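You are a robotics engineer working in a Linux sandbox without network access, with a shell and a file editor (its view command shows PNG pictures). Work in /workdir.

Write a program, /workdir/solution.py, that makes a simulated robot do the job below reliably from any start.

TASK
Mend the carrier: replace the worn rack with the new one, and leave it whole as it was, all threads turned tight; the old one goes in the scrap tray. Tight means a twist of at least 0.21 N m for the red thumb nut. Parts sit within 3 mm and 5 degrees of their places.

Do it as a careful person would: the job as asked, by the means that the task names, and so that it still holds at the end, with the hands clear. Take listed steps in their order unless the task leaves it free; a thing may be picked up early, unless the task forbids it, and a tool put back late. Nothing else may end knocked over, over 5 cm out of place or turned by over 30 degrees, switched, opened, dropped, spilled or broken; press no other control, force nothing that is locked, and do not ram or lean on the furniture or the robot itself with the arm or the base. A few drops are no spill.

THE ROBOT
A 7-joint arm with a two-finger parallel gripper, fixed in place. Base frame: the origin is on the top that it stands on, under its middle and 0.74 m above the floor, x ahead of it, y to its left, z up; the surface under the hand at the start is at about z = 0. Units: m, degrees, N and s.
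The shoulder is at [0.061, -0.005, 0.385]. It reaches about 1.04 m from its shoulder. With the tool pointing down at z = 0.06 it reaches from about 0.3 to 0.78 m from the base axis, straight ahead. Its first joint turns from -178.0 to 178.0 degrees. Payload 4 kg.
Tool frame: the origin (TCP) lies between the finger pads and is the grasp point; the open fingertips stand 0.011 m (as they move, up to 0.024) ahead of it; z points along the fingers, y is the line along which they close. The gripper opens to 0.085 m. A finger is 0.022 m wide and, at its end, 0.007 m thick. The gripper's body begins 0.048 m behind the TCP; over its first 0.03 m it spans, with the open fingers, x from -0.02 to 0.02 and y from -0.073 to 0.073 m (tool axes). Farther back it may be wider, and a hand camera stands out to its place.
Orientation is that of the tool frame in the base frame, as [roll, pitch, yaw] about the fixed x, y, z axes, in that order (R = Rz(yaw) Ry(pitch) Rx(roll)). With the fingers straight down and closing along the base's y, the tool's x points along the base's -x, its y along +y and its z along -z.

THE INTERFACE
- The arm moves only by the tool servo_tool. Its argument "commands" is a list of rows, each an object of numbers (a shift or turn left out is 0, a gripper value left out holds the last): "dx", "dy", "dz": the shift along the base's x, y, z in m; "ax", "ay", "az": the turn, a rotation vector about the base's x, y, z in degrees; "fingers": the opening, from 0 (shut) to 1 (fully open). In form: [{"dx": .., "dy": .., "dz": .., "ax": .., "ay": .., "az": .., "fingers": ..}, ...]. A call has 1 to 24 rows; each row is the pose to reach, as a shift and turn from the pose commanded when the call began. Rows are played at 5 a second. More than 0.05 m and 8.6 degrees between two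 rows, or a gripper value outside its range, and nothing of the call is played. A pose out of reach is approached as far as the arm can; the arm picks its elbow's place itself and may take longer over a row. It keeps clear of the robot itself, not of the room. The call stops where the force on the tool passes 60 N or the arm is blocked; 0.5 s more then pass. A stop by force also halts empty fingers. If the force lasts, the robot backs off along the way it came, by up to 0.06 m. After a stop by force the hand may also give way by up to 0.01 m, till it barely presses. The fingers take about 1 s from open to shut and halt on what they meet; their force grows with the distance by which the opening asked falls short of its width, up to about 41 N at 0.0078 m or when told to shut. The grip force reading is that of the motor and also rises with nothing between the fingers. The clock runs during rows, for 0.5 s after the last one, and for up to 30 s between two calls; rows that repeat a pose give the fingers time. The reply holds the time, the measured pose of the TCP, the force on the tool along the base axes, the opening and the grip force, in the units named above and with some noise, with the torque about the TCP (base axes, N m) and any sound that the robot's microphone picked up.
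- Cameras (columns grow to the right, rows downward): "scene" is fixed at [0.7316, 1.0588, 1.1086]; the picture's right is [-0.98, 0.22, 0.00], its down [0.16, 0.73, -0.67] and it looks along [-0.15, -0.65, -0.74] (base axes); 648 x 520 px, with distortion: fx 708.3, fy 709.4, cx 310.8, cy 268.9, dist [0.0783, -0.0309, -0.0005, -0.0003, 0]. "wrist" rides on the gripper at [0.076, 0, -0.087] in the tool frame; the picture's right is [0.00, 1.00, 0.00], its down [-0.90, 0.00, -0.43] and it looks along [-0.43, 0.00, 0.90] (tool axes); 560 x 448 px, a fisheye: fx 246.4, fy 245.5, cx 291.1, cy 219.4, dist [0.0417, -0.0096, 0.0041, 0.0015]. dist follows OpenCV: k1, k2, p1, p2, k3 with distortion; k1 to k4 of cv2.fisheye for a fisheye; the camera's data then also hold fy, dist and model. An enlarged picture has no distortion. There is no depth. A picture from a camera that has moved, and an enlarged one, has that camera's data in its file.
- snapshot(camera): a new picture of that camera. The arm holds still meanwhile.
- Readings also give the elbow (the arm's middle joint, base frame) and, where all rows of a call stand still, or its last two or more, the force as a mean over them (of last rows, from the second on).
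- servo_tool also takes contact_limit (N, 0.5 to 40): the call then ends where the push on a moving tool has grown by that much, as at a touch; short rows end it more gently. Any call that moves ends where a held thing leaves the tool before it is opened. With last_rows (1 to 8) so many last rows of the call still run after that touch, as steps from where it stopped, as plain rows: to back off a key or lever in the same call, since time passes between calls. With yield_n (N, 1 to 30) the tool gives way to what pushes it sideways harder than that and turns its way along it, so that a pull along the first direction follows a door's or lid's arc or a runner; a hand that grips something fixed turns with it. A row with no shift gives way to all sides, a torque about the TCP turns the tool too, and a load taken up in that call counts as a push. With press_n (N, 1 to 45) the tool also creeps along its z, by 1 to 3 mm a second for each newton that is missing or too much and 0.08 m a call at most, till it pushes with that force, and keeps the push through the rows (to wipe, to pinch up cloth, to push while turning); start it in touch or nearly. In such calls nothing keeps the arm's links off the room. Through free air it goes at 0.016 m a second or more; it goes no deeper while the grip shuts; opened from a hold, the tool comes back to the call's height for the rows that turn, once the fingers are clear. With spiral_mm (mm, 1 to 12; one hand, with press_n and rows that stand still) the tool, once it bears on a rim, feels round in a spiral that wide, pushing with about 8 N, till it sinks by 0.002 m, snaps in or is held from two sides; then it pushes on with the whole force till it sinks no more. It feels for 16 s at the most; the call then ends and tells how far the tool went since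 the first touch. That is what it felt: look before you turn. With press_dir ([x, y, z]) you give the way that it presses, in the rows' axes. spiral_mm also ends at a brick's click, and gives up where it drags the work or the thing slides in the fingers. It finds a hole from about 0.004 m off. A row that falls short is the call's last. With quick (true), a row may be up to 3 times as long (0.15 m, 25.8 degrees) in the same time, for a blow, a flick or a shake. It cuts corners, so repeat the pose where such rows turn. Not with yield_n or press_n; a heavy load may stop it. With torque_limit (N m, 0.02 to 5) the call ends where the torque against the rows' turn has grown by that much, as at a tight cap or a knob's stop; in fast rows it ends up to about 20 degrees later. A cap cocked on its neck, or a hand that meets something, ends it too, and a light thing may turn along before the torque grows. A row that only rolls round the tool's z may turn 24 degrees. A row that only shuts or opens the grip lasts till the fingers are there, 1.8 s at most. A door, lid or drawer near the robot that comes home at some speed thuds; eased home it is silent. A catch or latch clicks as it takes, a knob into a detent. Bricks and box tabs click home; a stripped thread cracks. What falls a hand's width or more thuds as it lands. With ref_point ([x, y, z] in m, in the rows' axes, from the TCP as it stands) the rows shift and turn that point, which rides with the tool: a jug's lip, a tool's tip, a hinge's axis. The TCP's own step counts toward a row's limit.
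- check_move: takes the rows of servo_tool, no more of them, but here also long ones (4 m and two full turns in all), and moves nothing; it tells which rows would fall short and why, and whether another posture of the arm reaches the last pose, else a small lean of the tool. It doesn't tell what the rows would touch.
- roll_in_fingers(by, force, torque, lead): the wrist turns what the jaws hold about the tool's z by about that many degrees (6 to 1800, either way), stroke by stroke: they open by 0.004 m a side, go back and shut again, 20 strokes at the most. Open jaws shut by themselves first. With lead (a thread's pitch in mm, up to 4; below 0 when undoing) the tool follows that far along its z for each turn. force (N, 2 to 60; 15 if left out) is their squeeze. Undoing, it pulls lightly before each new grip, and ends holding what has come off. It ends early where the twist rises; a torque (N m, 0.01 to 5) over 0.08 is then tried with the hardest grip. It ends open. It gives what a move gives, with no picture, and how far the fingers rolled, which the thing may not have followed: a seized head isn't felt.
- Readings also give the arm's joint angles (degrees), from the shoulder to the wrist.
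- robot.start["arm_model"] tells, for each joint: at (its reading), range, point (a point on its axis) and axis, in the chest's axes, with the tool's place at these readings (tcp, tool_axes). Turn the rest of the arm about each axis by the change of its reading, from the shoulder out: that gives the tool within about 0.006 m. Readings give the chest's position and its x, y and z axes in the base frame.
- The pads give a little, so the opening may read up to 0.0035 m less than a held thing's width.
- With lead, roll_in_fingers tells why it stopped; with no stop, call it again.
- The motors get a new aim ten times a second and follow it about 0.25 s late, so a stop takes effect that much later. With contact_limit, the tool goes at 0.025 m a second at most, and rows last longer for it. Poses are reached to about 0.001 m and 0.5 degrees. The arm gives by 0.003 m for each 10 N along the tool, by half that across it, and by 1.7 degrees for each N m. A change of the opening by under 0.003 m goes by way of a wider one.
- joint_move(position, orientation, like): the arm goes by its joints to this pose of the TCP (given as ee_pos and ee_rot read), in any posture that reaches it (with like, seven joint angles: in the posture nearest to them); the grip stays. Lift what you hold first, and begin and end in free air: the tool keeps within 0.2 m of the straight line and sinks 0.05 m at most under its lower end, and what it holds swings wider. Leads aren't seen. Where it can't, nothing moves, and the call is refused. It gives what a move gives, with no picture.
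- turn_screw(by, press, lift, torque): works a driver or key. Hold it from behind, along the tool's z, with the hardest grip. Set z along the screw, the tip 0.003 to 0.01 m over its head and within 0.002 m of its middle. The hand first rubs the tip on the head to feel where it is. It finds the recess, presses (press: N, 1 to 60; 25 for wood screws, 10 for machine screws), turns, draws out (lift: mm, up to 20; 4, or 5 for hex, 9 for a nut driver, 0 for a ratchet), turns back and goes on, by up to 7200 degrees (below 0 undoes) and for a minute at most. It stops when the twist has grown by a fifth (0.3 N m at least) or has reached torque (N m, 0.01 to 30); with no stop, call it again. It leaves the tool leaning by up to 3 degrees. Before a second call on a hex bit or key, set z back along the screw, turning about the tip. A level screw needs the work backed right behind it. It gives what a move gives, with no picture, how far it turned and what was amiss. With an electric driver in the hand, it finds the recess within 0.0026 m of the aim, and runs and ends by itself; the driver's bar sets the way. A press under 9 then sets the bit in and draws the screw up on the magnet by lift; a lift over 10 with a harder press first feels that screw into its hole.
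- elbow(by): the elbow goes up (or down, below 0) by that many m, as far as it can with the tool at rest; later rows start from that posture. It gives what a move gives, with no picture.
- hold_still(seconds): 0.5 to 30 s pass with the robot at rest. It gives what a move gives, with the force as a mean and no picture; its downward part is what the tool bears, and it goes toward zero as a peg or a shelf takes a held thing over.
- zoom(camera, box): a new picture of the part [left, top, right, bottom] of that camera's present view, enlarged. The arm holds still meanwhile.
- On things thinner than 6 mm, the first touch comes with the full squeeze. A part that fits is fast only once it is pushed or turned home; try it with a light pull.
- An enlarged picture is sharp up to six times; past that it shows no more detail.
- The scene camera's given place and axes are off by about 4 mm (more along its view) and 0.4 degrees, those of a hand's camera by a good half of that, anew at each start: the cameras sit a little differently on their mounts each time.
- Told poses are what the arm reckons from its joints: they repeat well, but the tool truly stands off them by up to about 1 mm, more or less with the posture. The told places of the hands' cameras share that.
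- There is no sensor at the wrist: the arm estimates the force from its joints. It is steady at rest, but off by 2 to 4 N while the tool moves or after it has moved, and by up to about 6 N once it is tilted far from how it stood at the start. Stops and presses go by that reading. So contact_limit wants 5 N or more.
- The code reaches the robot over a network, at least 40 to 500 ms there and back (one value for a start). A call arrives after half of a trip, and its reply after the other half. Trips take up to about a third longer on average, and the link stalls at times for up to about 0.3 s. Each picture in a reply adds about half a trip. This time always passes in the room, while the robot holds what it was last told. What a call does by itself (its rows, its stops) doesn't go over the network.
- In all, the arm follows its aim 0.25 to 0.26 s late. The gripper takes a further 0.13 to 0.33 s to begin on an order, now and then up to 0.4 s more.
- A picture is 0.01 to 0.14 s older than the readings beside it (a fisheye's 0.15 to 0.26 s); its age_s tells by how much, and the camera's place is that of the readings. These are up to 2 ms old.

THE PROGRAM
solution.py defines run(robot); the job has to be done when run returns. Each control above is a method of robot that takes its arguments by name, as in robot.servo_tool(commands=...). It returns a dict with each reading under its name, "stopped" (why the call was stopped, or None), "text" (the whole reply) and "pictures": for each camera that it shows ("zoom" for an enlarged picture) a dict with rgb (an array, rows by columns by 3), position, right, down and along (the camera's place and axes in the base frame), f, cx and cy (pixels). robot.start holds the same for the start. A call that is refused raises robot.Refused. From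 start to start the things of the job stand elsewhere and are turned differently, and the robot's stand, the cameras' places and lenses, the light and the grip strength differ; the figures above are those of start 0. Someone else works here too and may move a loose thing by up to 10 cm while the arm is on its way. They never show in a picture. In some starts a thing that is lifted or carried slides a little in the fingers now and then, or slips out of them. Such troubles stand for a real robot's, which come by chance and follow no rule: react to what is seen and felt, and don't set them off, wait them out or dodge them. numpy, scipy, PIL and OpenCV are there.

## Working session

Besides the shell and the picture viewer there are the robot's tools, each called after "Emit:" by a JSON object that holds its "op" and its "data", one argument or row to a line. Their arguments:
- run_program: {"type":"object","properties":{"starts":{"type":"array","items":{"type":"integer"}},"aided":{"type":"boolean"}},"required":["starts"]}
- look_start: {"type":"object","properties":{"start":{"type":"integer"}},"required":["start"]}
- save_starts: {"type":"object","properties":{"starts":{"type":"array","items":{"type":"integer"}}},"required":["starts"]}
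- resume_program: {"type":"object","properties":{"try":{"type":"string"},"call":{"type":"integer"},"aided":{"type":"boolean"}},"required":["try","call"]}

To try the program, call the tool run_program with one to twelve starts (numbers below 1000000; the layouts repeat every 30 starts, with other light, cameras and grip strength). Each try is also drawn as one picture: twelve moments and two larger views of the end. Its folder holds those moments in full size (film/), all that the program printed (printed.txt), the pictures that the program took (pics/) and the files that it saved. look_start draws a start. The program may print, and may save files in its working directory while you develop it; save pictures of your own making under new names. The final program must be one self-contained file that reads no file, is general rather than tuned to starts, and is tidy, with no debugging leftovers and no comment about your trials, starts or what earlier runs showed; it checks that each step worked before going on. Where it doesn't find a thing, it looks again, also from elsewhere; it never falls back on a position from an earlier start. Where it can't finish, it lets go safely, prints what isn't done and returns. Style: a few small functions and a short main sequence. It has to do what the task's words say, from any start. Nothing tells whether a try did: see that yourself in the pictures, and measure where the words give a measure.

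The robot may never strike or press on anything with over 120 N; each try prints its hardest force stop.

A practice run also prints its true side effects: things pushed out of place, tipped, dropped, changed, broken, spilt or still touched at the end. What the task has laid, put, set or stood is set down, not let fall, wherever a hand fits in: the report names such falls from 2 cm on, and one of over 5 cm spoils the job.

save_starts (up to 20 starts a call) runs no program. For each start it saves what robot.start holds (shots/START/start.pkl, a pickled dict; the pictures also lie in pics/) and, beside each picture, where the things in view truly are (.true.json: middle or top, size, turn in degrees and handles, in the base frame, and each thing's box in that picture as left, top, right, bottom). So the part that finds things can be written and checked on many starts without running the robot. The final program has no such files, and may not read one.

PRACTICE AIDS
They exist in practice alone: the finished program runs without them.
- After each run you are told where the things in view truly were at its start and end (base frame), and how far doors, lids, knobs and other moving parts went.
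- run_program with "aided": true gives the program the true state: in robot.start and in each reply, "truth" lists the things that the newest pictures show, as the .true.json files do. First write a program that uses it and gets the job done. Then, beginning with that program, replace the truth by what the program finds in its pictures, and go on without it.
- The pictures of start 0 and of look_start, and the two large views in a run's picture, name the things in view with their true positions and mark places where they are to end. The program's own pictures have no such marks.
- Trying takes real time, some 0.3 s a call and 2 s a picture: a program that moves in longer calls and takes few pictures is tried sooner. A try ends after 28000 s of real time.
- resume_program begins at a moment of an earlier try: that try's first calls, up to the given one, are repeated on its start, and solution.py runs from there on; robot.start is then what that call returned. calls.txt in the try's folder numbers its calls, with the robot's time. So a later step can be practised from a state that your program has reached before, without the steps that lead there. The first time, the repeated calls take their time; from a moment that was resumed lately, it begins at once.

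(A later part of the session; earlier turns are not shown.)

```bash
cd /workdir && sed -n '680,$p' dev/sol.py; cat dev/debug.py; cat dev/x2.py; cat dev/build.sh; cat dev/lg.sh
```

```text
    def cost(place):
        tool = hand_at(place)
        points = placed(tool @ job.held, body)
        wrist = radius(tool @ pose_at(-HAND_LENGTH * Z))
        lack = max(0.045 - room(points), 0.025 - room(placed(tool, hand)), 0.1 - off_plate(points), 0.3 - wrist, radius(tool) - 0.68, 0)
        return apart(tool, job.hand.pose) + 20 * lack

    grid = product(np.arange(-0.26, 0.27, 0.02), back * np.arange(-0.25, 0.12, 0.02))
    return min((at_height(job.carrier @ pose_at([x, y, 0]), 0) for x, y in grid), key=cost)


# ---------------------------------------------------------------- handling

def note_hold(job, kind, pose):
    """Keep how the gripped part sits: the pads leave it free to slide and to pitch."""
    held = np.linalg.inv(job.hand.pose) @ pose
    pitch = np.arctan2(-held[0, 2], -held[2, 2])
    shows = abs(pitch) * kind.length > 0.0015
    job.held = moved(hand_over(ORIGIN, 0), held[:3, 3] * [1, 0, 1], np.degrees(pitch) * shows * Y)
    job.hand.cruise = CARRY_HEIGHT + max(kind.bulk(job.held)[:, 2].max() - GRIP_HEIGHT, 0)


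def check_hold(job, thing):
    """Measure how the thing sits in the fingers now."""
    hand = job.hand
    if not hand.holds(thing.kind):
        raise Mishap(f"{thing.name} is not in the fingers")
    guess = hand.pose @ job.held
    pose, agreement = fit(hand.look(thing.kind, guess), thing.kind, guess, GRIPPED, (hand.pose[:3, 0], Z))
    log('held', thing.name, show(np.linalg.inv(hand.pose) @ pose @ hand_over(ORIGIN, 0)), round(agreement, 2))  # DEBUG
    if agreement < 0.3:
        raise Mishap(f"{thing.name} cannot be made out in the fingers")
    note_hold(job, thing.kind, pose)


def grips(kind):
    """Poses of the hand on a part, the handiest first."""
    height = max(GRIP_HEIGHT, (kind.height + 0.005) * bool(kind.roll))
    if kind.long:
        return [hand_over(ORIGIN, height, offset) for offset in (TOOTH_X, -TOOTH_X)]
    spins = sorted((spin for spin in range(-90, 91, 15) if spin % kind.period == 0), key=abs)
    return [hand_over(pose_at(0, spin), height, pitch=-25 * (kind.roll == 180)) for spin in spins]


def close_on(job, thing, choices):
    """Come down round the thing, with the grip that has most room, and shut the fingers."""
    hand, opening, room = job.hand, thing.kind.width + 0.022, job.room(thing)
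    tool = leaning(max((thing.pose @ grip for grip in choices),
                       key=lambda tool: min(room(placed(tool, hull(opening))), 0.012) - 0.0005 * lean_needed(tool)))
    axes = thing.pose[:3, :3].T @ tool[:3, :3]
    tool = moved(tool, (0.035 * abs(axes[2, 1]) + 0.011 * abs(axes[2, 0]) - 0.024 * (1 + axes[2, 2])) * Z
                 - 0.018 * thing.pose[:3, :2] @ axes[:2, 2])
    hand.travel(moved(tool, 0.045 * Z), opening=opening)
    if hand.lower(tool[2, 3]) and hand.pose[2, 3] > tool[2, 3] + 0.002:
        raise Mishap(f"the fingers met something on the way to {thing.name}")
    hand.move(tool)
    hand.grip(0)
    if not hand.holds(thing.kind):
        hand.grip(opening)
        raise Mishap(f"the fingers missed {thing.name}")


def pick_up(job, thing, choices=None):
    """Grip a thing as it lies and lift it, drawing it out first if it lies under the robot's plate."""
    hand = job.hand
    close_on(job, thing, choices or grips(thing.kind))
    note_hold(job, thing.kind, thing.pose)
    away = turn(bearing(thing.pose) * Z) @ X
    out = next(d for d in np.arange(0, 0.5, 0.01) if off_plate(thing.kind.bulk(thing.pose) + d * away) > 0.015)
    if out:
        hand.move(moved(hand.aim, 0.01 * Z))
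        hand.move(moved(hand.aim, out * away), pace=0.015)
    hand.rise(pace=0.008 if thing.on_carrier() else 0.025)


def let_go(job, thing, pose):
    """Open the fingers and draw the hand back."""
    hand = job.hand
    hand.grip(thing.kind.width + 0.012)
    thing.pose, job.held, hand.cruise = pose, None, CARRY_HEIGHT
    if hand.aim[2, 2] > -0.9:
        hand.move(hand.aim @ pose_at(-0.05 * Z), pace=0.006)
    hand.rise()


def put_down(job, thing, place):
    """Set the held thing down level at this place."""
    hand = job.hand
    hand.travel(at_height(place @ np.linalg.inv(job.held), hand.cruise))
    check_hold(job, thing)
    tool = place @ np.linalg.inv(job.held)
    hand.move(moved(tool, 0.045 * Z), pace=0.025)
    if not hand.lower(tool[2, 3] - 0.008) or hand.pose[2, 3] > tool[2, 3] + 0.008:
        raise Mishap(f"{thing.name} did not come to rest")
    log('put down', (hand.pose[2, 3] - tool[2, 3]) * 1000)  # DEBUG
    let_go(job, thing, place)


def set_aside(job, thing):
    put_down(job, thing, free_place(job, thing, lambda place: place @ np.linalg.inv(job.held)))


def tip_over(job, thing):
    """Give a fallen part a quarter turn: set it down leaning past its balance."""
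    hand, kind = job.hand, thing.kind
    spin = kind.roll if kind.roll % 180 else 90 * kind.long

    def hand_at(place):
        return leaning(hand_over(pose_at(place[:3, 3], bearing(place) + spin), 0.035), 55)

    pick_up(job, thing)
    place = free_place(job, thing, hand_at)
    hand.rise(CARRY_HEIGHT + 0.025)
    hand.travel(at_height(hand_at(place), CARRY_HEIGHT + 0.025))
    if not hand.lower(0.012):
        raise Mishap(f"{thing.name} did not come to rest")
    hand.move(moved(hand.aim, 0.004 * Z))
    let_go(job, thing, pose_at(place[:3, 3], wrapped(yaw_of(hand.aim) - bearing(place), 180) + bearing(place)))


def take(job, thing, choices=None):
    """Get a part into the hand, from its stud or from wherever it lies."""
    for _ in range(5):
        if not thing.on_stud():
            locate(job, thing)
        if thing.kind is NUT and thing.on_stud():
            return unscrew(job, thing)
        if not thing.kind.roll:
            return pick_up(job, thing, choices)
        tip_over(job, thing)
    raise Mishap(f"{thing.name} will not lie on its foot")


def lower_onto_stud(job, thing, seat):
    """Line the held part up over its seat and lower it, trying a little to each side if it catches."""
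    hand = job.hand
    for x, y, spin in NUDGES:
        aim = seat @ pose_at([x, y, 0], spin)
        hand.travel(at_height(aim, STUD_TOP + 0.017) @ np.linalg.inv(job.held), settle=1)
        check_hold(job, thing)
        hand.hone(at_height(aim, STUD_TOP + 0.004) @ np.linalg.inv(job.held))
        log('align', show(np.linalg.inv(aim) @ hand.pose @ job.held))  # DEBUG
        bottom = (aim @ np.linalg.inv(job.held))[2, 3]
        touched = hand.lower(bottom - 0.005, 8)
        log('lowered', touched, (hand.pose[2, 3] - bottom) * 1000, show(np.linalg.inv(aim) @ hand.pose @ job.held))  # DEBUG
        if touched and abs(hand.pose[2, 3] - bottom) < 0.0025:
            return
        hand.rise(pace=0.008)
    raise Mishap(f"{thing.name} does not go down onto its seat")


# ---------------------------------------------------------------- screwing

def stroke(hand, nut, way):
    """Take a new grip on a nut on its stud, and turn it: way is 1 to undo and -1 to do up."""
    hand.grip(NUT.width + 0.012)
    start = hand_over(pose_at(nut.pose[:3, 3], bearing(hand.aim) - way * STROKE / 2))
    hand.play(hand.roll(-way * STROKE / 2) + [start] * 2, opening=0, row=-1)
    if not hand.holds(NUT):
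        raise Mishap(f"the fingers missed {nut.name}")
    hand.play(hand.roll(way * STROKE / 2))
    nut.pose = at_height(nut.seat, min(nut.pose[2, 3] + way * PITCH * STROKE / 360, THREAD_END))


def comes_free(hand):
    """Whether the gripped nut follows a light pull."""
    before, height = hand.aim, hand.pose[2, 3]
    hand.move(at_height(before, height + 0.003), settle=2)
    if hand.pose[2, 3] > height + 0.0018 and hand.holds(NUT):
        return True
    hand.move(before)
    return False


def unscrew(job, nut):
    """Undo a nut and lift it off."""
    hand = job.hand
    nut.pose = at_height(nut.seat, nut.pose[2, 3])
    close_on(job, nut, [hand_over(ORIGIN)])
    for _ in range(14):
        stroke(hand, nut, 1)
        if nut.pose[2, 3] > THREAD_END - 0.0005 and comes_free(hand):
            job.held = hand_over(ORIGIN)
            return hand.rise(pace=0.01)
    raise Mishap(f"{nut.name} does not come off")


def sight_height(hand, nut):
    """Let go of a nut on its stud and measure how high it stands."""
    hand.grip(NUT.width + 0.012)
    poses = hand.roll(0)
    hand.play(poses + poses[-1:] * 2)
    seen = sight_nut(hand, nut.pose)
    ray = placed(seen, NUT.height * Z) - placed(hand.pose, hand.lens["position"])
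    height = seen[2, 3] + ray[2] * ((nut.seat - seen)[:2, 3] @ ray[:2]) / (ray[:2] @ ray[:2])
    log('nut height', show(seen), 'expected', show(nut.pose), 'height', round(height * 1000, 2))  # DEBUG
    return height


def run_down(job, nut):
    """Start the held nut on the end of its stud and turn it down till it is nearly home."""
    hand = job.hand
    nut.pose, job.held, hand.cruise = at_height(nut.seat, THREAD_END - PITCH * STROKE / 360), None, CARRY_HEIGHT
    hand.move(at_height(hand.aim, hand.pose[2, 3] - 0.001))
    hand.play(hand.roll(STROKE / 2))
    hand.play(hand.roll(-STROKE / 2))
    while nut.pose[2, 3] > NUT_SEAT + 0.0015:
        stroke(hand, nut, -1)
    if sight_height(hand, nut) > nut.pose[2, 3] + 0.003:
        nut.pose = at_height(nut.seat, THREAD_END)
        raise Mishap(f"{nut.name} has not taken the thread")


def tighten(hand, nut):
    for _ in range(3):
        hand.grip(0)
        hand.call("roll_in_fingers", by=720, lead=1000 * PITCH, torque=TIGHT)
        if "rose to the torque" in hand.reply["text"]:
            nut.pose = nut.seat
            if sight_height(hand, nut) > NUT_SEAT + 0.002:
                raise Mishap(f"{nut.name} has jammed short of its seat")
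            return hand.rise()
    raise Mishap(f"{nut.name} does not get tight")


# ---------------------------------------------------------------- the steps

def bring_near(job, rack):
    """See that the rack lies where the hand can take it upright."""
    locate(job, rack)
    if lean_needed(hand_over(rack.pose, offset=TOOTH_X)):
        pick_up(job, rack)
        set_aside(job, rack)


def take_off(job, part):
    if part.on_carrier():
        take(job, part)
        set_aside(job, part)


def scrap(job, rack):
    """Lay the rack in the tray, gripped so that the arm reaches there."""
    locate(job, job.tray)
    side = -1 if radius(job.tray.pose) > 0.5 else 1
    place = at_height(facing(job.tray.pose, yaw_of(job.carrier), 180), TRAY_FLOOR) @ pose_at(0.012 * side * X)
    lean = 1.3 * lean_needed(hand_over(place, offset=side * TOOTH_X))
    take(job, rack, [hand_over(ORIGIN, offset=side * TOOTH_X, pitch=lean)])
    put_down(job, rack, place)


def put_on(job, part):
    take(job, part)
    lower_onto_stud(job, part, part.seat)
    let_go(job, part, part.seat)


def screw_on(job, nut):
    take(job, nut)
    lower_onto_stud(job, nut, at_height(nut.seat, THREAD_END))
    run_down(job, nut)
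    tighten(job.hand, nut)


def make_safe(job, thing):
    """After a mishap: set down what is still held, or else open the fingers; returns whether the thing was lost."""
    hand, lost = job.hand, job.held is not None and not job.hand.holds(thing.kind)
    if job.held is not None and not lost:
        hand.rise(pace=0.015)
        hand.straighten()
        set_aside(job, thing)
        return False
    if lost:
        thing.pose, job.held = pose_at([*(hand.pose @ job.held)[:2, 3], 0], yaw_of(job.carrier)), None
    if hand.reply["finger_force"] > 5:
        hand.grip(thing.kind.width + 0.016)
    hand.cruise = CARRY_HEIGHT
    hand.rise(CARRY_HEIGHT + 0.03 * lost, pace=0.015)
    return lost


def persist(job, step, thing):
    """Do a step with a thing, starting it anew after a mishap; returns whether it got done."""
    lost = False
    for attempt in range(ATTEMPTS):
        try:
            if attempt:
                lost = make_safe(job, thing) or lost
            job.hand.straighten()
            if lost:
                locate(job, thing)
                lost = False
            log('STEP', step.__name__, thing.name, attempt)  # DEBUG
            step(job, thing)
            return True
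        except Mishap as why:
            print("Amiss:", why)
    return False


def plan(job):
    steps = [(find_carrier, job.worn), (locate, job.tray), (bring_near, job.new)]
    steps += [(take_off, part) for pair in zip(job.nuts, job.blocks) for part in pair]
    steps += [(scrap, job.worn)] + [(put_on, part) for part in (job.new, *job.blocks)]
    return steps + [(screw_on, nut) for nut in job.nuts]


def run(robot):
    job = Job(robot)
    steps = plan(job)
    while steps and persist(job, *steps[0]):
        steps.pop(0)
    try:
        if steps:
            make_safe(job, steps[0][1])
        job.hand.rise(0.2)
    except Mishap as why:
        print("The hand could not be cleared:", why)
    for step, thing in steps:
        print(f"Not done: {step.__name__.replace('_', ' ')}, {thing.name}")
    if not steps:
        print("The carrier is mended.")


# ======== development wrapper
import pickle as _pk, time as _time
np.set_printoptions(precision=4, suppress=True, linewidth=250)
_S = {'n': 0, 't': 0.0, 'truth': None, 'fit': 0}
_print = print
def log(*a):
    with open('log.txt', 'a') as f: _print(f"[{_S['n']} {_S['t']:.0f}s]", *a, file=f)
def print(*a):
    log('PRINT', *a); _print(f"[{_S['n']} {_S['t']:.0f}s]", *a)
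def show(p):
    if p is None: return 'None'
    return f"({p[0,3]*1000:.1f},{p[1,3]*1000:.1f},{p[2,3]*1000:.1f}|" + ','.join(f'{a:.2f}' for a in Rotation.from_matrix(p[:3,:3]).as_euler('xyz',degrees=True)) + ')'
def log_save(name, data): _pk.dump(data, open(f"{name}.pkl", 'wb'))
def log_fit(pic, kind, pose, pixels, agrees, change):
    _S['fit'] += 1
    names = {'red': 'red thumb nut' if kind.length < .1 else 'scrap tray', 'green': 'green end block', 'white': 'rack', 'yellow': 'worn rack'}
    tr = ''
    c = placed(pose, kind.height / 2 * Z)
    ts = [t for t in (_S['truth'] or []) if t['name'] == names[kind.tint]]
    if ts:
        t = min(ts, key=lambda t: np.linalg.norm(np.array(t['centre']) - c))
        tr = f"ERR {np.round((c - t['centre']) * 1000, 1)} yaw {wrapped(yaw_of(pose) - t['yaw'], kind.period):.1f} tilt {t['tilt']}"
    log(f"fit{_S['fit']}", kind.tint, kind.roll, show(pose), f'q={np.mean(agrees):.2f} n={len(agrees)}', tr)
    im = pic['rgb'][:, :, ::-1].copy()
    for p, g in zip(pixels, agrees): cv2.circle(im, tuple(np.round(p * 16).astype(int)), 16, (255, 0, 0) if g else (0, 0, 255), -1, cv2.LINE_AA, 4)
    cv2.imwrite(f"fit{_S['fit']:03d}_{_S['n']}.jpg", im)
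    _pk.dump(({k: v for k, v in pic.items() if k != 'rgb'}, kind.tint, kind.length, pose, ts, kind.roll), open(f"fit{_S['fit']:03d}_{_S['n']}.pkl", 'wb'))
class _Proxy:
    def __init__(s, robot): s._r = robot; s.start = robot.start; s.Refused = robot.Refused
    def __getattr__(s, name):
        def call(**kw):
            r = getattr(s._r, name)(**kw); _S['n'] += 1
            if r.get('pictures'): _S['truth'] = r.get('truth')
            if 'ee_pos' in r:
                _S['t'] = r['time']
                skip = ('elbow', 'chest', 'joints allow', 'time')
                txt = '|'.join(l for l in r['text'].split('\n') if not l.startswith(skip))
                for a, b in [('ee_', ''), ('joint angles', 'q'), ('ft_force', 'F'), ('finger_force', 'ff'), ('opening', 'op'), ('mean force', 'MF'), ('torque:', 'T:'), (', ', ','), (': ', ':'), ("; the commanded pose now lies on the row's line,as far along as the tool got", '')]: txt = txt.replace(a, b)
                log('##', name[:5], len(kw.get('commands', [])), txt)
            return r
        return call
_run = run
def run(robot): _run(_Proxy(robot))

# ---- test: tip parts over on purpose, then right them
def _truth(job, name):
    r = job.robot.snapshot(camera="wrist")
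    log('TRUTH', [(t['centre'], t.get('yaw'), t.get('tilt')) for t in r['truth'] if t['name'] == name])
_names = {'red': 'red thumb nut', 'green': 'green end block', 'white': 'rack'}
def _force_tip(job, thing, roll):
    locate(job, thing)
    up = thing.kind
    if thing.kind.roll == 0:
        thing.kind = thing.kind._replace(roll=roll)
    elif roll is not None:
        thing.kind = thing.kind._replace(roll=-thing.kind.roll)
    tip_over(job, thing)
    thing.kind = up
    _truth(job, _names[thing.kind.tint])
def tips_nut(job, nut):
    _force_tip(job, nut, 180)
    job.hand.travel(hand_over(at_height(nut.pose, 0), CARRY_HEIGHT), opening=FULL_OPENING)
    _truth(job, 'red thumb nut')
    _force_tip(job, nut, 1)
    job.hand.travel(hand_over(at_height(nut.pose, 0), CARRY_HEIGHT), opening=FULL_OPENING)
    _truth(job, 'red thumb nut')
def right(job, thing):
    take(job, thing); set_aside(job, thing); _truth(job, _names[thing.kind.tint])
def tips_rack(job, rack):
    _force_tip(job, rack, 90)
    _force_tip(job, rack, 1)
def tips_block(job, block):
    _force_tip(job, block, 180)
def persist(job, step, thing, _p=persist):
    _p(job, step, thing); return True
def plan(job):
    k = int(job.robot.start['ee_pos'][0] * 1e4) % 2
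    steps = [(find_carrier, job.worn), (locate, job.tray), (bring_near, job.new)]
    return steps + [(tips_rack, job.new), (right, job.new), (take_off, job.nuts[1]), (tips_nut, job.nuts[1]), (right, job.nuts[1]), (take_off, job.blocks[1]), (tips_block, job.blocks[1]), (right, job.blocks[1])]
ATTEMPTS = 1
cd /workdir; cat dev/sol.py dev/debug.py $1 > solution.py; python3 -c "import solution" && rm -rf __pycache__
# usage: lg.sh run from to [width]
awk -F'[][ ]' -v a=$2 -v b=$3 '$2>=a && $2<=b' runs/$1/log.txt | sed 's/|T:[^|]*//; s/|MF:[^|]*//; s/## //; s/the force on the tool changed.*/TOUCH/; s/; the commanded pose.*//' | cut -c1-${4:-200}
```

```bash
cd /workdir && sh dev/lg.sh 012_start14 85 104 260; echo; grep -n "PRINT\|TRUTH\|located\|STEP" runs/012_start4/log.txt | cut -c1-220
```

```text
[85 185s] servo 8 pos:[0.5485,0.5036,0.0281]|rot:[180.0,0.0,47.7]|F:[0.4,0.0,0.8]|op:0.0563|ff:0.0|q:[36.7,84.0,-42.0,33.1,-135.4,-71.6,168.3]
[86 186s] servo 1 pos:[0.5484,0.5036,0.028]|rot:[179.9,0.0,47.7]|F:[0.7,0.3,1.8]|op:0.0563|ff:0.0|q:[36.7,84.0,-42.0,33.2,-135.4,-71.5,168.3]
[87 188s] servo 1 pos:[0.5482,0.5037,0.0281]|rot:[179.9,0.0,47.8]|F:[0.7,-0.6,1.0]|op:0.0339|ff:36.7|q:[36.6,83.9,-42.0,33.4,-135.4,-71.4,168.3]
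[88 190s] servo 4 pos:[0.5483,0.504,0.1158]|rot:[180.0,0.0,47.7]|F:[0.6,0.5,-1.0]|op:0.0339|ff:37.5|q:[36.2,77.1,-44.6,33.4,-135.7,-78.6,168.3]
[89 192s] servo 3 pos:[0.5288,0.4795,0.1158]|rot:[179.8,0.0,45.0]|F:[-1.1,-0.5,-1.4]|op:0.0339|ff:36.8|q:[32.5,72.1,-42.3,47.4,-137.5,-72.0,161.0]
[90 192s] fit16 white 0 (506.0,455.7,88.5|0.17,0.49,44.80) q=0.57 n=276 ERR [ 1.1 -0.3 -0.5] yaw -0.2 tilt 0
[90 192s] held the new rack (-33.0,0.6,27.3|0.37,-0.49,0.20) 0.57
[91 195s] servo 2 pos:[0.5295,0.4785,0.0725]|rot:[-179.9,-0.5,45.0]|F:[0.9,-0.2,-3.0]|op:0.0339|ff:37.1|q:[32.0,75.2,-42.0,49.2,-135.6,-67.3,159.8]
[92 198s] servo 9 pos:[0.53,0.4791,0.0278]|rot:[-179.9,-0.5,45.0]|F:[0.6,1.6,-2.0]|op:0.0339|ff:37.0|q:[32.7,79.1,-40.3,48.1,-135.2,-64.0,160.1]|stopped in row 9:TOUCH
[92 198s] put down 0.215713274850364
[93 200s] servo 1 pos:[0.5289,0.4787,0.0277]|rot:[-179.9,-0.5,45.0]|F:[1.2,-0.1,0.4]|op:0.0465|ff:0.1|q:[32.6,78.9,-40.3,48.5,-135.1,-63.8,159.8]
[94 201s] servo 3 pos:[0.529,0.4778,0.1147]|rot:[-180.0,-0.5,45.0]|F:[1.5,1.2,-0.1]|op:0.0465|ff:0.1|q:[31.6,72.0,-43.6,48.9,-136.2,-71.1,160.2]
[95 201s] TRUTH [([0.505, 0.456, 0.018], 45.0, 0)]
[95 201s] STEP take_off the far nut 0
[96 205s] servo 9 pos:[0.6274,0.2804,0.131]|rot:[179.9,-0.1,45.1]|F:[0.9,0.3,1.5]|op:0.0525|ff:0.1|q:[8.8,67.1,-45.3,60.3,-135.0,-68.2,174.7]
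[97 208s] servo 8 pos:[0.6277,0.2808,0.0855]|rot:[179.9,-0.1,45.1]|F:[0.2,1.6,-0.3]|op:0.0525|ff:0.0|q:[9.0,71.0,-44.3,60.8,-132.8,-64.4,173.5]
[98 209s] servo 1 pos:[0.6277,0.2808,0.0858]|rot:[179.9,-0.1,45.1]|F:[-0.1,2.2,0.5]|op:0.0525|ff:0.1|q:[9.0,70.9,-44.3,60.9,-132.8,-64.4,173.5]
[99 211s] servo 1 pos:[0.6278,0.2807,0.0858]|rot:[179.9,-0.1,45.1]|F:[0.6,0.6,0.6]|op:0.0301|ff:36.8|q:[9.0,70.9,-44.3,60.9,-132.8,-64.4,173.5]
[100 212s] servo 1 pos:[0.6277,0.2807,0.0858]|rot:[179.9,-0.1,45.1]|F:[-0.4,-0.1,0.9]|op:0.0427|ff:0.0|q:[9.0,70.9,-44.3,60.9,-132.8,-64.4,173.5]
[101 217s] servo 9 pos:[0.6275,0.2803,0.0859]|rot:[179.9,0.1,-113.6]|F:[-2.1,1.4,0.6]|op:0.028|ff:37.1|q:[21.9,63.7,-9.8,61.7,-169.5,-55.4,34.1]
[102 221s] servo 12 pos:[0.6269,0.2799,0.0865]|rot:[-180.0,0.0,57.6]|F:[-3.3,-0.5,1.3]|op:0.0276|ff:36.2|q:[1.7,88.2,-85.8,60.6,-93.7,-87.2,175.4]|out of reach,approached as far as the arm can:row 8 (row 8:joint 7 at its end (1 is at the shoulder); short by 0.
[102 221s] PRINT Amiss: a pose was out of reach
[103 223s] servo 5 pos:[0.634,0.2809,0.1712]|rot:[178.9,-1.8,57.1]|F:[-0.5,0.3,-2.4]|op:0.0|ff:29.7|q:[1.9,84.3,-95.4,59.8,-91.0,-95.9,175.1]|out of reach,approached as far as the arm can:row 3 (row 3:joint 7 at its end (1 is at the shoulder); short by 0.035 m
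[103 223s] PRINT Amiss: stopped in row 4: the held thing left the tool
[104 224s] servo 3 pos:[0.6336,0.2801,0.1995]|rot:[179.0,-1.7,56.5]|F:[1.1,0.6,0.2]|op:0.0|ff:29.7|q:[2.5,82.8,-98.3,58.1,-90.6,-99.3,175.3]|out of reach,approached as far as the arm can:row 2 (row 2:joint 7 at its end (1 is at the shoulder); short by 0.03 m a
[104 224s] PRINT Amiss: a pose was out of reach

1:[0 0s] STEP find_carrier the worn rack 0
20:[16 29s] STEP locate the scrap tray 0
31:[24 43s] located the scrap tray 0 (281.3,-100.0,0.0|0.00,0.00,45.10)
32:[24 43s] STEP bring_near the new rack 0
42:[31 57s] located the new rack 0 (622.4,371.1,0.0|0.00,0.00,-22.87)
43:[31 57s] STEP tips_rack the new rack 0
47:[33 59s] located the new rack 0 (621.9,371.2,0.0|0.00,0.00,-22.86)
62:[48 90s] TRUTH [([0.569, 0.442, 0.018], 134.0, 0)]
70:[53 102s] located the new rack 0 (570.9,442.2,0.0|0.00,0.00,-45.59)
83:[66 125s] TRUTH [([0.646, 0.372, 0.023], -149.0, 2)]
84:[66 125s] STEP right the new rack 0
99:[70 133s] located the new rack 0 (646.6,373.4,0.0|0.00,0.00,30.67)
114:[83 154s] TRUTH [([0.646, 0.324, 0.018], -138.0, 0)]
115:[83 154s] STEP take_off the far nut 0
176:[143 353s] PRINT Amiss: the far nut does not come off
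177:[143 353s] STEP tips_nut the far nut 0
198:[155 358s] located the far nut 0 (486.6,281.5,65.2|-0.07,-0.63,45.02)
204:[160 374s] PRINT Amiss: stopped in row 5: the held thing left the tool; the commanded pose is now the measured one
205:[160 374s] STEP right the far nut 0
213:[167 385s] PRINT Amiss: stopped in row 1: the arm was blocked; the commanded pose is now the measured one
214:[167 385s] STEP take_off the far block 0
222:[174 397s] PRINT Amiss: stopped in row 7: the force on the tool passed its limit at 60 N (the readings are from after the stop); the commanded pose is now the measured one
223:[174 397s] STEP tips_block the far block 0
225:[175 399s] PRINT Amiss: stopped in row 2: the force on the tool passed its limit at 60 N (the readings are from after the stop); the commanded pose is now the measured one
226:[175 399s] STEP right the far block 0
228:[176 400s] PRINT Amiss: stopped in row 2: the held thing left the tool; the commanded pose is now the measured one
230:[177 402s] PRINT The carrier is mended.
```

```bash
cd /workdir && sh dev/lg.sh 012_start4 83 143 230; echo; sh dev/lg.sh 012_start14 20 60 200 | grep -v "^.*fit\|spot"
```

```text
[83 154s] TRUTH [([0.646, 0.324, 0.018], -138.0, 0)]
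[83 154s] STEP take_off the far nut 0
[84 156s] servo 7 pos:[0.4845,0.2919,0.1307]|rot:[-179.2,-0.5,42.3]|F:[-0.1,0.1,0.6]|op:0.0524|ff:0.1|q:[27.8,47.0,-9.9,91.8,9.6,41.5,0.6]
[85 159s] servo 8 pos:[0.4846,0.2918,0.0852]|rot:[-179.3,-0.1,42.3]|F:[-1.3,-1.4,1.6]|op:0.0524|ff:0.2|q:[28.6,51.9,-8.7,92.0,10.4,36.9,-0.1]
[86 160s] servo 1 pos:[0.485,0.2928,0.0853]|rot:[-179.3,-0.1,42.3]|F:[-0.8,-1.9,1.5]|op:0.0524|ff:0.0|q:[28.7,52.0,-8.7,91.8,10.4,36.9,-0.1]
[87 162s] servo 1 pos:[0.4917,0.2853,0.0875]|rot:[180.0,-0.1,41.7]|F:[6.7,-8.4,3.4]|op:0.03|ff:40.8|q:[28.4,51.7,-8.2,91.6,10.6,37.2,-0.2]
[88 163s] servo 1 pos:[0.4917,0.2853,0.0875]|rot:[180.0,-0.1,41.7]|F:[-0.8,0.7,0.8]|op:0.0428|ff:0.1|q:[28.4,51.7,-8.2,91.6,10.6,37.2,-0.2]
[89 168s] servo 9 pos:[0.4895,0.2902,0.0865]|rot:[-178.8,0.1,-109.5]|F:[6.4,-1.8,-0.6]|op:0.0288|ff:40.7|q:[58.8,57.5,41.7,93.6,-48.1,47.4,-106.1]
[90 172s] servo 12 pos:[0.4945,0.2803,0.0869]|rot:[-178.5,0.9,170.4]|F:[7.5,-15.6,2.5]|op:0.028|ff:40.7|q:[7.7,62.8,-47.6,90.2,56.5,54.4,94.5]
[91 174s] servo 1 pos:[0.4946,0.2802,0.0869]|rot:[-178.5,0.8,170.5]|F:[-3.1,-0.2,1.2]|op:0.0416|ff:0.1|q:[7.7,62.8,-47.5,90.1,56.4,54.4,94.7]
[92 181s] servo 14 pos:[0.489,0.2906,0.0869]|rot:[-178.8,0.1,-109.2]|F:[3.8,0.2,1.4]|op:0.0296|ff:40.7|q:[63.1,60.8,50.3,93.7,-55.9,52.7,-100.7]
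[93 186s] servo 12 pos:[0.4949,0.2802,0.0863]|rot:[-178.5,1.3,170.0]|F:[10.5,-16.3,-0.4]|op:0.028|ff:40.9|q:[7.7,62.9,-47.7,90.4,57.2,54.4,93.5]
[94 188s] servo 1 pos:[0.4951,0.2801,0.0864]|rot:[-178.5,1.3,170.2]|F:[-1.1,-0.5,-0.1]|op:0.0424|ff:0.1|q:[7.7,62.8,-47.5,90.4,57.1,54.3,93.8]
[95 194s] servo 14 pos:[0.4897,0.2912,0.089]|rot:[-178.8,-0.2,-109.5]|F:[5.5,-0.1,-0.7]|op:0.03|ff:40.7|q:[63.0,60.6,50.1,93.3,-55.1,52.9,-101.8]
[96 198s] servo 12 pos:[0.5039,0.2784,0.0886]|rot:[-178.5,2.2,169.9]|F:[24.2,-17.1,0.4]|op:0.024|ff:40.9|q:[8.1,62.1,-46.3,89.8,56.7,53.7,94.2]
[97 200s] servo 1 pos:[0.4841,0.2893,0.0863]|rot:[-179.1,-0.2,170.8]|F:[-1.4,-5.2,-0.8]|op:0.042|ff:1.9|q:[8.3,62.8,-47.6,90.4,55.2,53.8,94.8]
[98 206s] servo 14 pos:[0.4895,0.2911,0.0897]|rot:[-178.8,0.1,-109.4]|F:[6.6,-0.5,0.6]|op:0.0296|ff:41.0|q:[63.7,61.0,51.5,93.7,-56.6,53.7,-100.5]
[99 210s] servo 12 pos:[0.4945,0.2803,0.0888]|rot:[-178.5,1.0,170.1]|F:[9.2,-15.3,0.1]|op:0.028|ff:40.5|q:[6.8,63.5,-49.6,90.2,58.3,55.8,93.0]
[100 213s] servo 1 pos:[0.4945,0.2803,0.0888]|rot:[-178.6,1.0,170.3]|F:[-1.8,1.4,0.5]|op:0.0416|ff:0.0|q:[6.8,63.4,-49.5,90.3,58.2,55.6,93.3]
[101 219s] servo 14 pos:[0.4893,0.2908,0.0907]|rot:[-178.8,-0.1,-109.2]|F:[4.6,0.3,-0.4]|op:0.0296|ff:40.9|q:[61.1,58.7,46.1,93.4,-51.2,50.4,-104.0]
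[102 223s] servo 12 pos:[0.4948,0.2803,0.0899]|rot:[-178.4,1.0,170.0]|F:[10.9,-15.3,0.4]|op:0.028|ff:40.6|q:[8.0,62.1,-46.8,90.2,55.6,54.1,94.6]
[103 225s] servo 1 pos:[0.495,0.2802,0.09]|rot:[-178.5,1.0,170.2]|F:[-2.5,-0.3,0.2]|op:0.0416|ff:0.0|q:[8.0,62.1,-46.7,90.2,55.5,54.0,94.8]
[104 231s] servo 14 pos:[0.4892,0.2911,0.0916]|rot:[-178.6,0.0,-109.3]|F:[4.3,0.9,0.5]|op:0.0296|ff:40.1|q:[63.8,60.8,51.5,93.8,-56.2,53.5,-100.7]
[105 236s] servo 12 pos:[0.4944,0.2803,0.0909]|rot:[-178.4,1.2,170.1]|F:[8.8,-16.3,0.4]|op:0.028|ff:40.7|q:[8.0,62.1,-47.1,90.4,56.1,54.3,94.2]
[106 238s] servo 1 pos:[0.4946,0.2801,0.0909]|rot:[-178.6,1.1,170.3]|F:[-2.1,-2.2,-0.2]|op:0.0416|ff:0.0|q:[7.8,62.1,-47.1,90.4,55.9,54.1,94.6]
[107 244s] servo 14 pos:[0.4893,0.2909,0.092]|rot:[-178.7,0.1,-109.4]|F:[5.2,-1.2,-0.6]|op:0.0296|ff:40.5|q:[63.4,60.5,50.9,93.8,-55.8,53.3,-101.0]
[108 248s] servo 12 pos:[0.4951,0.2802,0.0915]|rot:[-178.4,1.1,170.1]|F:[11.1,-16.0,0.3]|op:0.028|ff:40.4|q:[7.2,62.9,-48.9,90.1,57.3,55.6,93.7]
[109 250s] servo 1 pos:[0.4952,0.2802,0.0915]|rot:[-178.5,1.1,170.3]|F:[-0.6,-1.8,0.1]|op:0.0416|ff:0.1|q:[7.2,62.8,-48.8,90.1,57.2,55.4,94.0]
[110 256s] servo 14 pos:[0.4892,0.291,0.0935]|rot:[-178.9,0.1,-109.3]|F:[6.0,-0.7,1.0]|op:0.0296|ff:40.9|q:[62.7,59.7,49.5,93.6,-54.3,52.7,-101.9]
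[111 261s] servo 12 pos:[0.4945,0.2806,0.093]|rot:[-178.3,1.3,170.1]|F:[10.3,-14.8,0.1]|op:0.028|ff:40.9|q:[8.4,61.5,-46.4,90.3,55.1,54.1,94.8]
[112 262s] servo 3 pos:[0.4946,0.2806,0.093]|rot:[-178.3,1.1,170.2]|F:[11.1,-13.5,-6.1]|op:0.028|ff:40.5|q:[8.3,61.6,-46.5,90.1,54.9,54.3,95.1]
[113 263s] servo 1 pos:[0.4946,0.2806,0.093]|rot:[-178.3,1.0,170.2]|F:[9.1,-15.7,-0.5]|op:0.028|ff:40.7|q:[8.2,61.7,-46.6,90.0,54.9,54.3,95.3]
[114 265s] servo 1 pos:[0.4947,0.2804,0.093]|rot:[-178.4,0.9,170.3]|F:[-2.1,-0.3,0.4]|op:0.0416|ff:0.0|q:[8.2,61.6,-46.5,90.0,54.7,54.2,95.5]
[115 271s] servo 14 pos:[0.4894,0.291,0.0942]|rot:[-178.7,0.1,-109.5]|F:[4.4,0.6,-0.2]|op:0.0292|ff:40.8|q:[62.9,59.7,49.8,93.7,-54.5,52.6,-101.9]
[116 275s] servo 12 pos:[0.4945,0.2804,0.0936]|rot:[-178.4,1.3,170.1]|F:[10.0,-15.4,1.3]|op:0.028|ff:41.1|q:[8.0,61.8,-47.2,90.3,55.8,54.6,94.4]
[117 277s] servo 3 pos:[0.4945,0.2803,0.0936]|rot:[-178.4,1.1,170.2]|F:[10.7,-13.9,-4.0]|op:0.0276|ff:40.5|q:[7.9,61.9,-47.3,90.2,55.6,54.6,94.7]
[118 278s] servo 1 pos:[0.4945,0.2803,0.0936]|rot:[-178.5,1.1,170.2]|F:[9.5,-15.2,1.6]|op:0.0276|ff:40.8|q:[7.8,61.9,-47.3,90.2,55.6,54.5,94.7]
[119 280s] servo 1 pos:[0.4946,0.2803,0.0936]|rot:[-178.5,1.1,170.3]|F:[-0.9,-0.4,1.0]|op:0.0416|ff:0.1|q:[7.9,61.8,-47.1,90.3,55.5,54.4,94.9]
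[120 286s] servo 14 pos:[0.4893,0.2911,0.0942]|rot:[-178.8,-0.2,-109.4]|F:[4.3,0.2,1.7]|op:0.0296|ff:40.8|q:[64.3,61.1,52.7,93.5,-56.7,54.9,-100.6]
[121 291s] servo 12 pos:[0.4946,0.2804,0.0936]|rot:[-178.4,1.1,170.4]|F:[11.5,-16.5,1.0]|op:0.028|ff:40.7|q:[6.5,63.5,-50.7,90.1,58.7,57.0,93.1]
[122 292s] servo 3 pos:[0.4945,0.2803,0.0937]|rot:[-178.5,1.1,170.4]|F:[13.3,-15.3,-4.4]|op:0.0276|ff:40.1|q:[6.4,63.5,-50.7,90.2,58.7,56.9,93.1]
[123 293s] servo 1 pos:[0.4945,0.2803,0.0936]|rot:[-178.5,1.1,170.4]|F:[11.9,-16.5,1.5]|op:0.0276|ff:40.9|q:[6.4,63.5,-50.7,90.2,58.7,56.8,93.1]
[124 295s] servo 1 pos:[0.4947,0.2802,0.0937]|rot:[-178.5,1.1,170.6]|F:[0.4,-0.9,0.7]|op:0.0416|ff:0.1|q:[6.4,63.4,-50.5,90.2,58.6,56.7,93.4]
[125 301s] servo 14 pos:[0.4893,0.2913,0.0947]|rot:[-178.6,-0.1,-109.1]|F:[4.2,-1.7,0.6]|op:0.0292|ff:41.2|q:[64.9,61.5,53.7,93.7,-57.5,55.3,-99.8]
[126 305s] servo 12 pos:[0.4944,0.2803,0.0936]|rot:[-178.4,1.0,170.1]|F:[10.2,-16.7,0.6]|op:0.028|ff:40.6|q:[7.6,62.2,-48.0,90.0,56.1,55.2,94.4]
[127 306s] servo 3 pos:[0.4944,0.2802,0.0936]|rot:[-178.4,0.9,170.1]|F:[12.4,-14.6,-5.3]|op:0.028|ff:40.6|q:[7.5,62.3,-48.0,89.9,55.9,55.3,94.6]
[128 307s] servo 1 pos:[0.4944,0.2803,0.0936]|rot:[-178.3,0.9,170.1]|F:[11.2,-16.0,0.0]|op:0.028|ff:40.4|q:[7.6,62.3,-48.0,89.9,55.9,55.3,94.6]
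[129 309s] servo 1 pos:[0.4945,0.2802,0.0936]|rot:[-178.4,0.9,170.2]|F:[-0.8,0.1,-0.7]|op:0.0416|ff:0.2|q:[7.6,62.2,-47.9,90.0,55.8,55.1,94.8]
[130 316s] servo 14 pos:[0.4893,0.2911,0.0945]|rot:[-178.7,0.0,-109.3]|F:[4.2,-1.1,0.1]|op:0.0296|ff:41.1|q:[63.4,60.0,50.6,93.7,-55.1,53.2,-101.5]
[131 320s] servo 12 pos:[0.4948,0.2802,0.0938]|rot:[-178.3,1.1,170.1]|F:[9.3,-15.5,-0.4]|op:0.028|ff:40.3|q:[6.3,63.7,-51.0,90.0,58.9,57.3,92.7]
[132 322s] servo 3 pos:[0.4948,0.2802,0.0938]|rot:[-178.4,1.0,170.1]|F:[11.6,-14.0,-6.3]|op:0.028|ff:40.8|q:[6.3,63.7,-51.1,90.0,58.9,57.3,92.8]
[133 323s] servo 1 pos:[0.4948,0.2802,0.0938]|rot:[-178.4,1.0,170.1]|F:[9.7,-14.9,-0.4]|op:0.028|ff:40.8|q:[6.3,63.7,-51.1,90.0,58.8,57.3,92.9]
[134 325s] servo 1 pos:[0.4949,0.2801,0.0938]|rot:[-178.4,0.9,170.2]|F:[-1.3,0.0,-0.7]|op:0.0416|ff:0.0|q:[6.3,63.6,-50.9,90.0,58.6,57.1,93.1]
[135 330s] servo 14 pos:[0.4893,0.2909,0.0943]|rot:[-178.6,-0.1,-109.5]|F:[5.7,-1.5,-0.2]|op:0.0296|ff:40.6|q:[63.4,60.1,50.6,93.6,-54.9,53.2,-101.9]
[136 335s] servo 12 pos:[0.4948,0.2803,0.0935]|rot:[-178.5,0.9,170.1]|F:[10.4,-14.3,0.0]|op:0.028|ff:40.7|q:[6.2,63.8,-51.3,90.0,59.0,57.3,92.7]
[137 337s] servo 3 pos:[0.4948,0.2803,0.0935]|rot:[-178.5,0.9,170.1]|F:[12.6,-15.0,-5.8]|op:0.0276|ff:41.2|q:[6.1,63.8,-51.4,90.0,59.0,57.4,92.8]
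[138 338s] servo 1 pos:[0.4948,0.2803,0.0935]|rot:[-178.6,0.8,170.1]|F:[11.2,-14.7,-1.2]|op:0.0276|ff:40.9|q:[6.0,63.9,-51.4,90.0,58.9,57.3,92.9]
[139 340s] servo 1 pos:[0.4949,0.2802,0.0935]|rot:[-178.6,0.8,170.2]|F:[-0.5,0.2,-1.1]|op:0.0416|ff:0.0|q:[6.0,63.8,-51.2,90.0,58.8,57.1,93.1]
[140 346s] servo 14 pos:[0.4893,0.291,0.0947]|rot:[-178.9,0.0,-109.4]|F:[4.9,0.3,1.6]|op:0.0296|ff:40.9|q:[63.7,60.6,51.8,93.5,-56.0,54.3,-101.0]
[141 350s] servo 12 pos:[0.4943,0.2804,0.0938]|rot:[-178.5,1.0,170.3]|F:[7.5,-15.4,1.0]|op:0.028|ff:40.9|q:[7.8,61.9,-47.3,90.2,55.6,54.6,94.9]
[142 352s] servo 3 pos:[0.4943,0.2804,0.0938]|rot:[-178.4,1.0,170.3]|F:[11.1,-14.4,-6.1]|op:0.028|ff:40.6|q:[7.9,61.9,-47.3,90.2,55.6,54.6,94.9]
[143 353s] servo 1 pos:[0.4943,0.2804,0.0938]|rot:[-178.5,1.1,170.4]|F:[8.8,-16.0,1.0]|op:0.028|ff:41.2|q:[7.8,61.8,-47.3,90.3,55.6,54.6,94.9]
[143 353s] PRINT Amiss: the far nut does not come off
[143 353s] STEP tips_nut the far nut 0

[20 42s] servo 8 pos:[0.4748,0.1116,0.3609]|rot:[-179.9,0.0,-49.8]|F:[-0.2,0.2,0.3]|op:0.0851|ff:0.0|q:[32.1,19.3,23.7,92.9,-8.2,69.4,-56.6]
[21 44s] servo 9 pos:[0.5008,0.003,0.3603]|rot:[-179.9,0.1,0.5]|F:[0.0,0.8,0.5]|op:0.0851|ff:0.0|q:[11.4,20.5,15.9,90.4,-5.9,70.0,6.0]
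[23 48s] servo 6 pos:[0.4809,-0.0854,0.3601]|rot:[-180.0,0.0,45.2]|F:[-0.2,-0.3,0.7]|op:0.0851|ff:0.2|q:[-5.1,18.8,9.0,92.5,-3.1,68.9,59.9]
[24 50s] servo 7 pos:[0.4459,-0.0784,0.2006]|rot:[180.0,0.1,44.9]|F:[1.0,0.9,1.6]|op:0.0851|ff:0.1|q:[-5.4,28.0,8.5,113.6,-6.2,38.7,62.7]
[25 50s] located the scrap tray 0 (422.8,-100.8,0.0|0.00,0.00,45.02)
[25 50s] STEP bring_near the new rack 0
[27 54s] servo 5 pos:[0.4809,-0.0852,0.3608]|rot:[179.9,0.0,45.0]|F:[0.0,0.2,1.4]|op:0.0851|ff:0.1|q:[-4.8,18.7,9.3,92.5,-3.1,69.0,59.7]
[28 58s] servo 12 pos:[0.6202,0.2143,0.3596]|rot:[-179.9,0.1,21.0]|F:[1.7,1.1,0.9]|op:0.0851|ff:0.1|q:[25.1,43.0,10.6,51.5,-7.3,86.1,4.2]
[30 62s] servo 11 pos:[0.6296,0.1877,0.3599]|rot:[-180.0,0.0,-65.7]|F:[-1.3,-0.2,0.5]|op:0.0851|ff:0.1|q:[29.4,44.0,27.7,52.2,-18.8,87.5,-73.5]
[31 65s] servo 10 pos:[0.8201,0.2504,0.2007]|rot:[-163.0,-1.7,-65.8]|F:[0.4,0.1,0.7]|op:0.0851|ff:0.0|q:[23.1,70.8,26.6,25.6,-27.2,69.2,-77.0]
[32 65s] located the new rack 0 (807.1,278.4,0.0|0.00,0.00,-65.49)
[33 68s] servo 4 pos:[0.789,0.3077,0.1155]|rot:[-165.0,-0.6,-65.5]|F:[0.7,0.0,0.8]|op:0.0563|ff:0.0|q:[28.5,75.5,25.7,30.2,-27.4,62.2,-80.3]
[34 70s] servo 3 pos:[0.7893,0.3074,0.0821]|rot:[-164.9,-0.6,-65.5]|F:[-1.2,1.4,0.5]|op:0.0563|ff:0.0|q:[28.4,78.1,25.1,30.6,-27.7,59.2,-80.0]
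[35 73s] servo 8 pos:[0.7889,0.3075,0.0354]|rot:[-165.0,-0.6,-65.5]|F:[0.4,1.3,1.5]|op:0.0563|ff:0.1|q:[28.1,82.2,24.6,29.4,-27.9,56.1,-80.1]
[36 74s] servo 1 pos:[0.789,0.3077,0.0359]|rot:[-165.0,-0.6,-65.5]|F:[0.8,1.0,1.2]|op:0.0563|ff:0.0|q:[28.1,82.2,24.6,29.5,-27.9,56.1,-80.1]
[37 76s] servo 1 pos:[0.789,0.3073,0.0367]|rot:[-165.0,-0.6,-65.5]|F:[0.0,0.8,2.3]|op:0.0385|ff:37.3|q:[28.1,82.2,24.6,29.3,-27.9,56.4,-80.2]
[38 78s] servo 4 pos:[0.7889,0.3071,0.1265]|rot:[-165.1,-0.5,-65.5]|F:[2.0,0.5,-1.1]|op:0.0364|ff:36.7|q:[28.1,74.8,24.9,29.6,-26.4,63.4,-80.7]
[39 83s] servo 18 pos:[0.7081,0.2048,0.126]|rot:[-179.9,-0.5,44.9]|F:[0.6,0.1,-1.1]|op:0.0364|ff:37.1|q:[20.6,66.4,10.0,45.8,-10.3,68.0,32.2]
[40 83s] held the new rack (33.2,3.9,39.2|-8.34,-0.65,0.02) 0.79
[41 85s] servo 2 pos:[0.708,0.2049,0.0835]|rot:[-179.9,-0.5,44.9]|F:[0.3,0.4,-1.1]|op:0.0364|ff:36.4|q:[20.5,69.7,9.6,46.4,-10.4,64.1,32.3]
[42 88s] servo 9 pos:[0.7076,0.2057,0.0405]|rot:[-179.9,-0.5,44.9]|F:[0.8,0.6,-0.7]|op:0.0353|ff:36.5|q:[20.4,73.4,9.1,46.2,-10.4,60.5,32.2]|stopped in row 9:TOUCH
[42 88s] put down 1.6893413154050325
[43 90s] servo 1 pos:[0.7086,0.205,0.0411]|rot:[-179.9,-0.5,44.9]|F:[0.7,0.4,1.3]|op:0.0465|ff:0.1|q:[20.3,73.5,9.1,46.0,-10.4,60.7,32.3]
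[44 91s] servo 3 pos:[0.7075,0.205,0.115]|rot:[-179.9,-0.5,44.9]|F:[-0.2,0.5,0.5]|op:0.0465|ff:0.1|q:[20.3,67.1,9.0,46.3,-9.4,66.8,31.8]
[44 91s] STEP tips_rack the new rack 0
[45 93s] servo 6 pos:[0.7558,0.2527,0.2005]|rot:[177.6,-5.3,45.1]|F:[0.0,-0.2,1.1]|op:0.0851|ff:0.1|q:[21.5,69.8,9.5,24.2,-9.2,80.5,27.4]
[46 93s] located the new rack 0 (732.5,228.9,0.0|0.00,0.00,44.63)
[47 96s] servo 4 pos:[0.7082,0.2059,0.1154]|rot:[-179.9,0.3,44.7]|F:[0.8,0.6,1.1]|op:0.0563|ff:0.1|q:[20.3,67.9,8.6,44.2,-8.5,68.6,30.8]
[48 98s] servo 3 pos:[0.7081,0.2059,0.0868]|rot:[-179.9,0.0,44.7]|F:[-1.0,1.0,-0.3]|op:0.0563|ff:0.1|q:[20.2,69.9,8.3,45.2,-8.6,65.4,30.9]
[49 101s] servo 8 pos:[0.708,0.2059,0.0416]|rot:[-179.9,0.1,44.7]|F:[0.2,-0.8,0.1]|op:0.0563|ff:0.1|q:[20.1,73.9,7.9,44.8,-8.7,61.8,30.9]
[50 102s] servo 1 pos:[0.7081,0.2059,0.0416]|rot:[-180.0,0.0,44.7]|F:[0.0,-0.4,0.4]|op:0.0563|ff:0.0|q:[20.1,73.8,7.9,44.9,-8.7,61.7,30.9]
[51 104s] servo 1 pos:[0.7083,0.2059,0.0417]|rot:[-179.9,0.0,44.6]|F:[3.4,-0.3,1.1]|op:0.0339|ff:37.4|q:[20.1,73.8,7.9,45.0,-8.7,61.7,30.9]
[52 106s] servo 4 pos:[0.7081,0.2058,0.1292]|rot:[-179.9,0.2,44.7]|F:[0.2,0.5,-2.7]|op:0.0339|ff:37.1|q:[20.7,66.9,9.8,44.1,-9.6,69.8,31.2]
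[53 108s] servo 1 pos:[0.7081,0.2061,0.14]|rot:[-179.9,0.2,44.7]|F:[-0.1,-0.4,-1.7]|op:0.0339|ff:36.8|q:[20.7,66.2,9.8,43.6,-9.4,71.1,31.1]
[54 112s] servo 20 pos:[0.5763,0.4412,0.1407]|rot:[125.1,0.3,130.4]|F:[2.1,1.6,-2.1]|op:0.0339|ff:36.5|q:[63.0,60.2,33.2,110.8,17.7,-44.3,51.3]
[55 118s] servo 22 pos:[0.5774,0.4415,0.038]|rot:[124.8,0.1,130.4]|F:[1.7,1.2,-0.3]|op:0.0339|ff:37.0|q:[62.5,75.2,31.6,105.2,9.1,-52.0,52.2]|stopped in row 20:TOUCH
[56 120s] servo 1 pos:[0.5764,0.4412,0.0415]|rot:[125.0,0.0,130.4]|F:[1.4,1.0,-1.0]|op:0.0339|ff:37.1|q:[62.6,74.6,31.5,105.6,9.6,-51.7,52.2]
[57 121s] servo 1 pos:[0.5769,0.4412,0.0419]|rot:[124.9,0.0,130.4]|F:[0.7,1.8,1.0]|op:0.0465|ff:0.0|q:[62.5,74.6,31.5,105.5,9.6,-51.7,52.2]
[58 124s] servo 9 pos:[0.5457,0.4151,0.0706]|rot:[124.9,0.1,130.4]|F:[0.7,2.4,1.8]|op:0.0465|ff:0.0|q:[63.9,70.3,32.2,115.1,9.9,-56.9,53.6]
[59 125s] servo 2 pos:[0.5448,0.4144,0.1147]|rot:[125.0,0.1,130.4]|F:[0.9,0.7,1.2]|op:0.0465|ff:0.0|q:[64.1,63.5,33.2,117.8,13.5,-53.5,53.6]
[60 125s] TRUTH [([0.583, 0.49, 0.018], 129.0, 0)]
```

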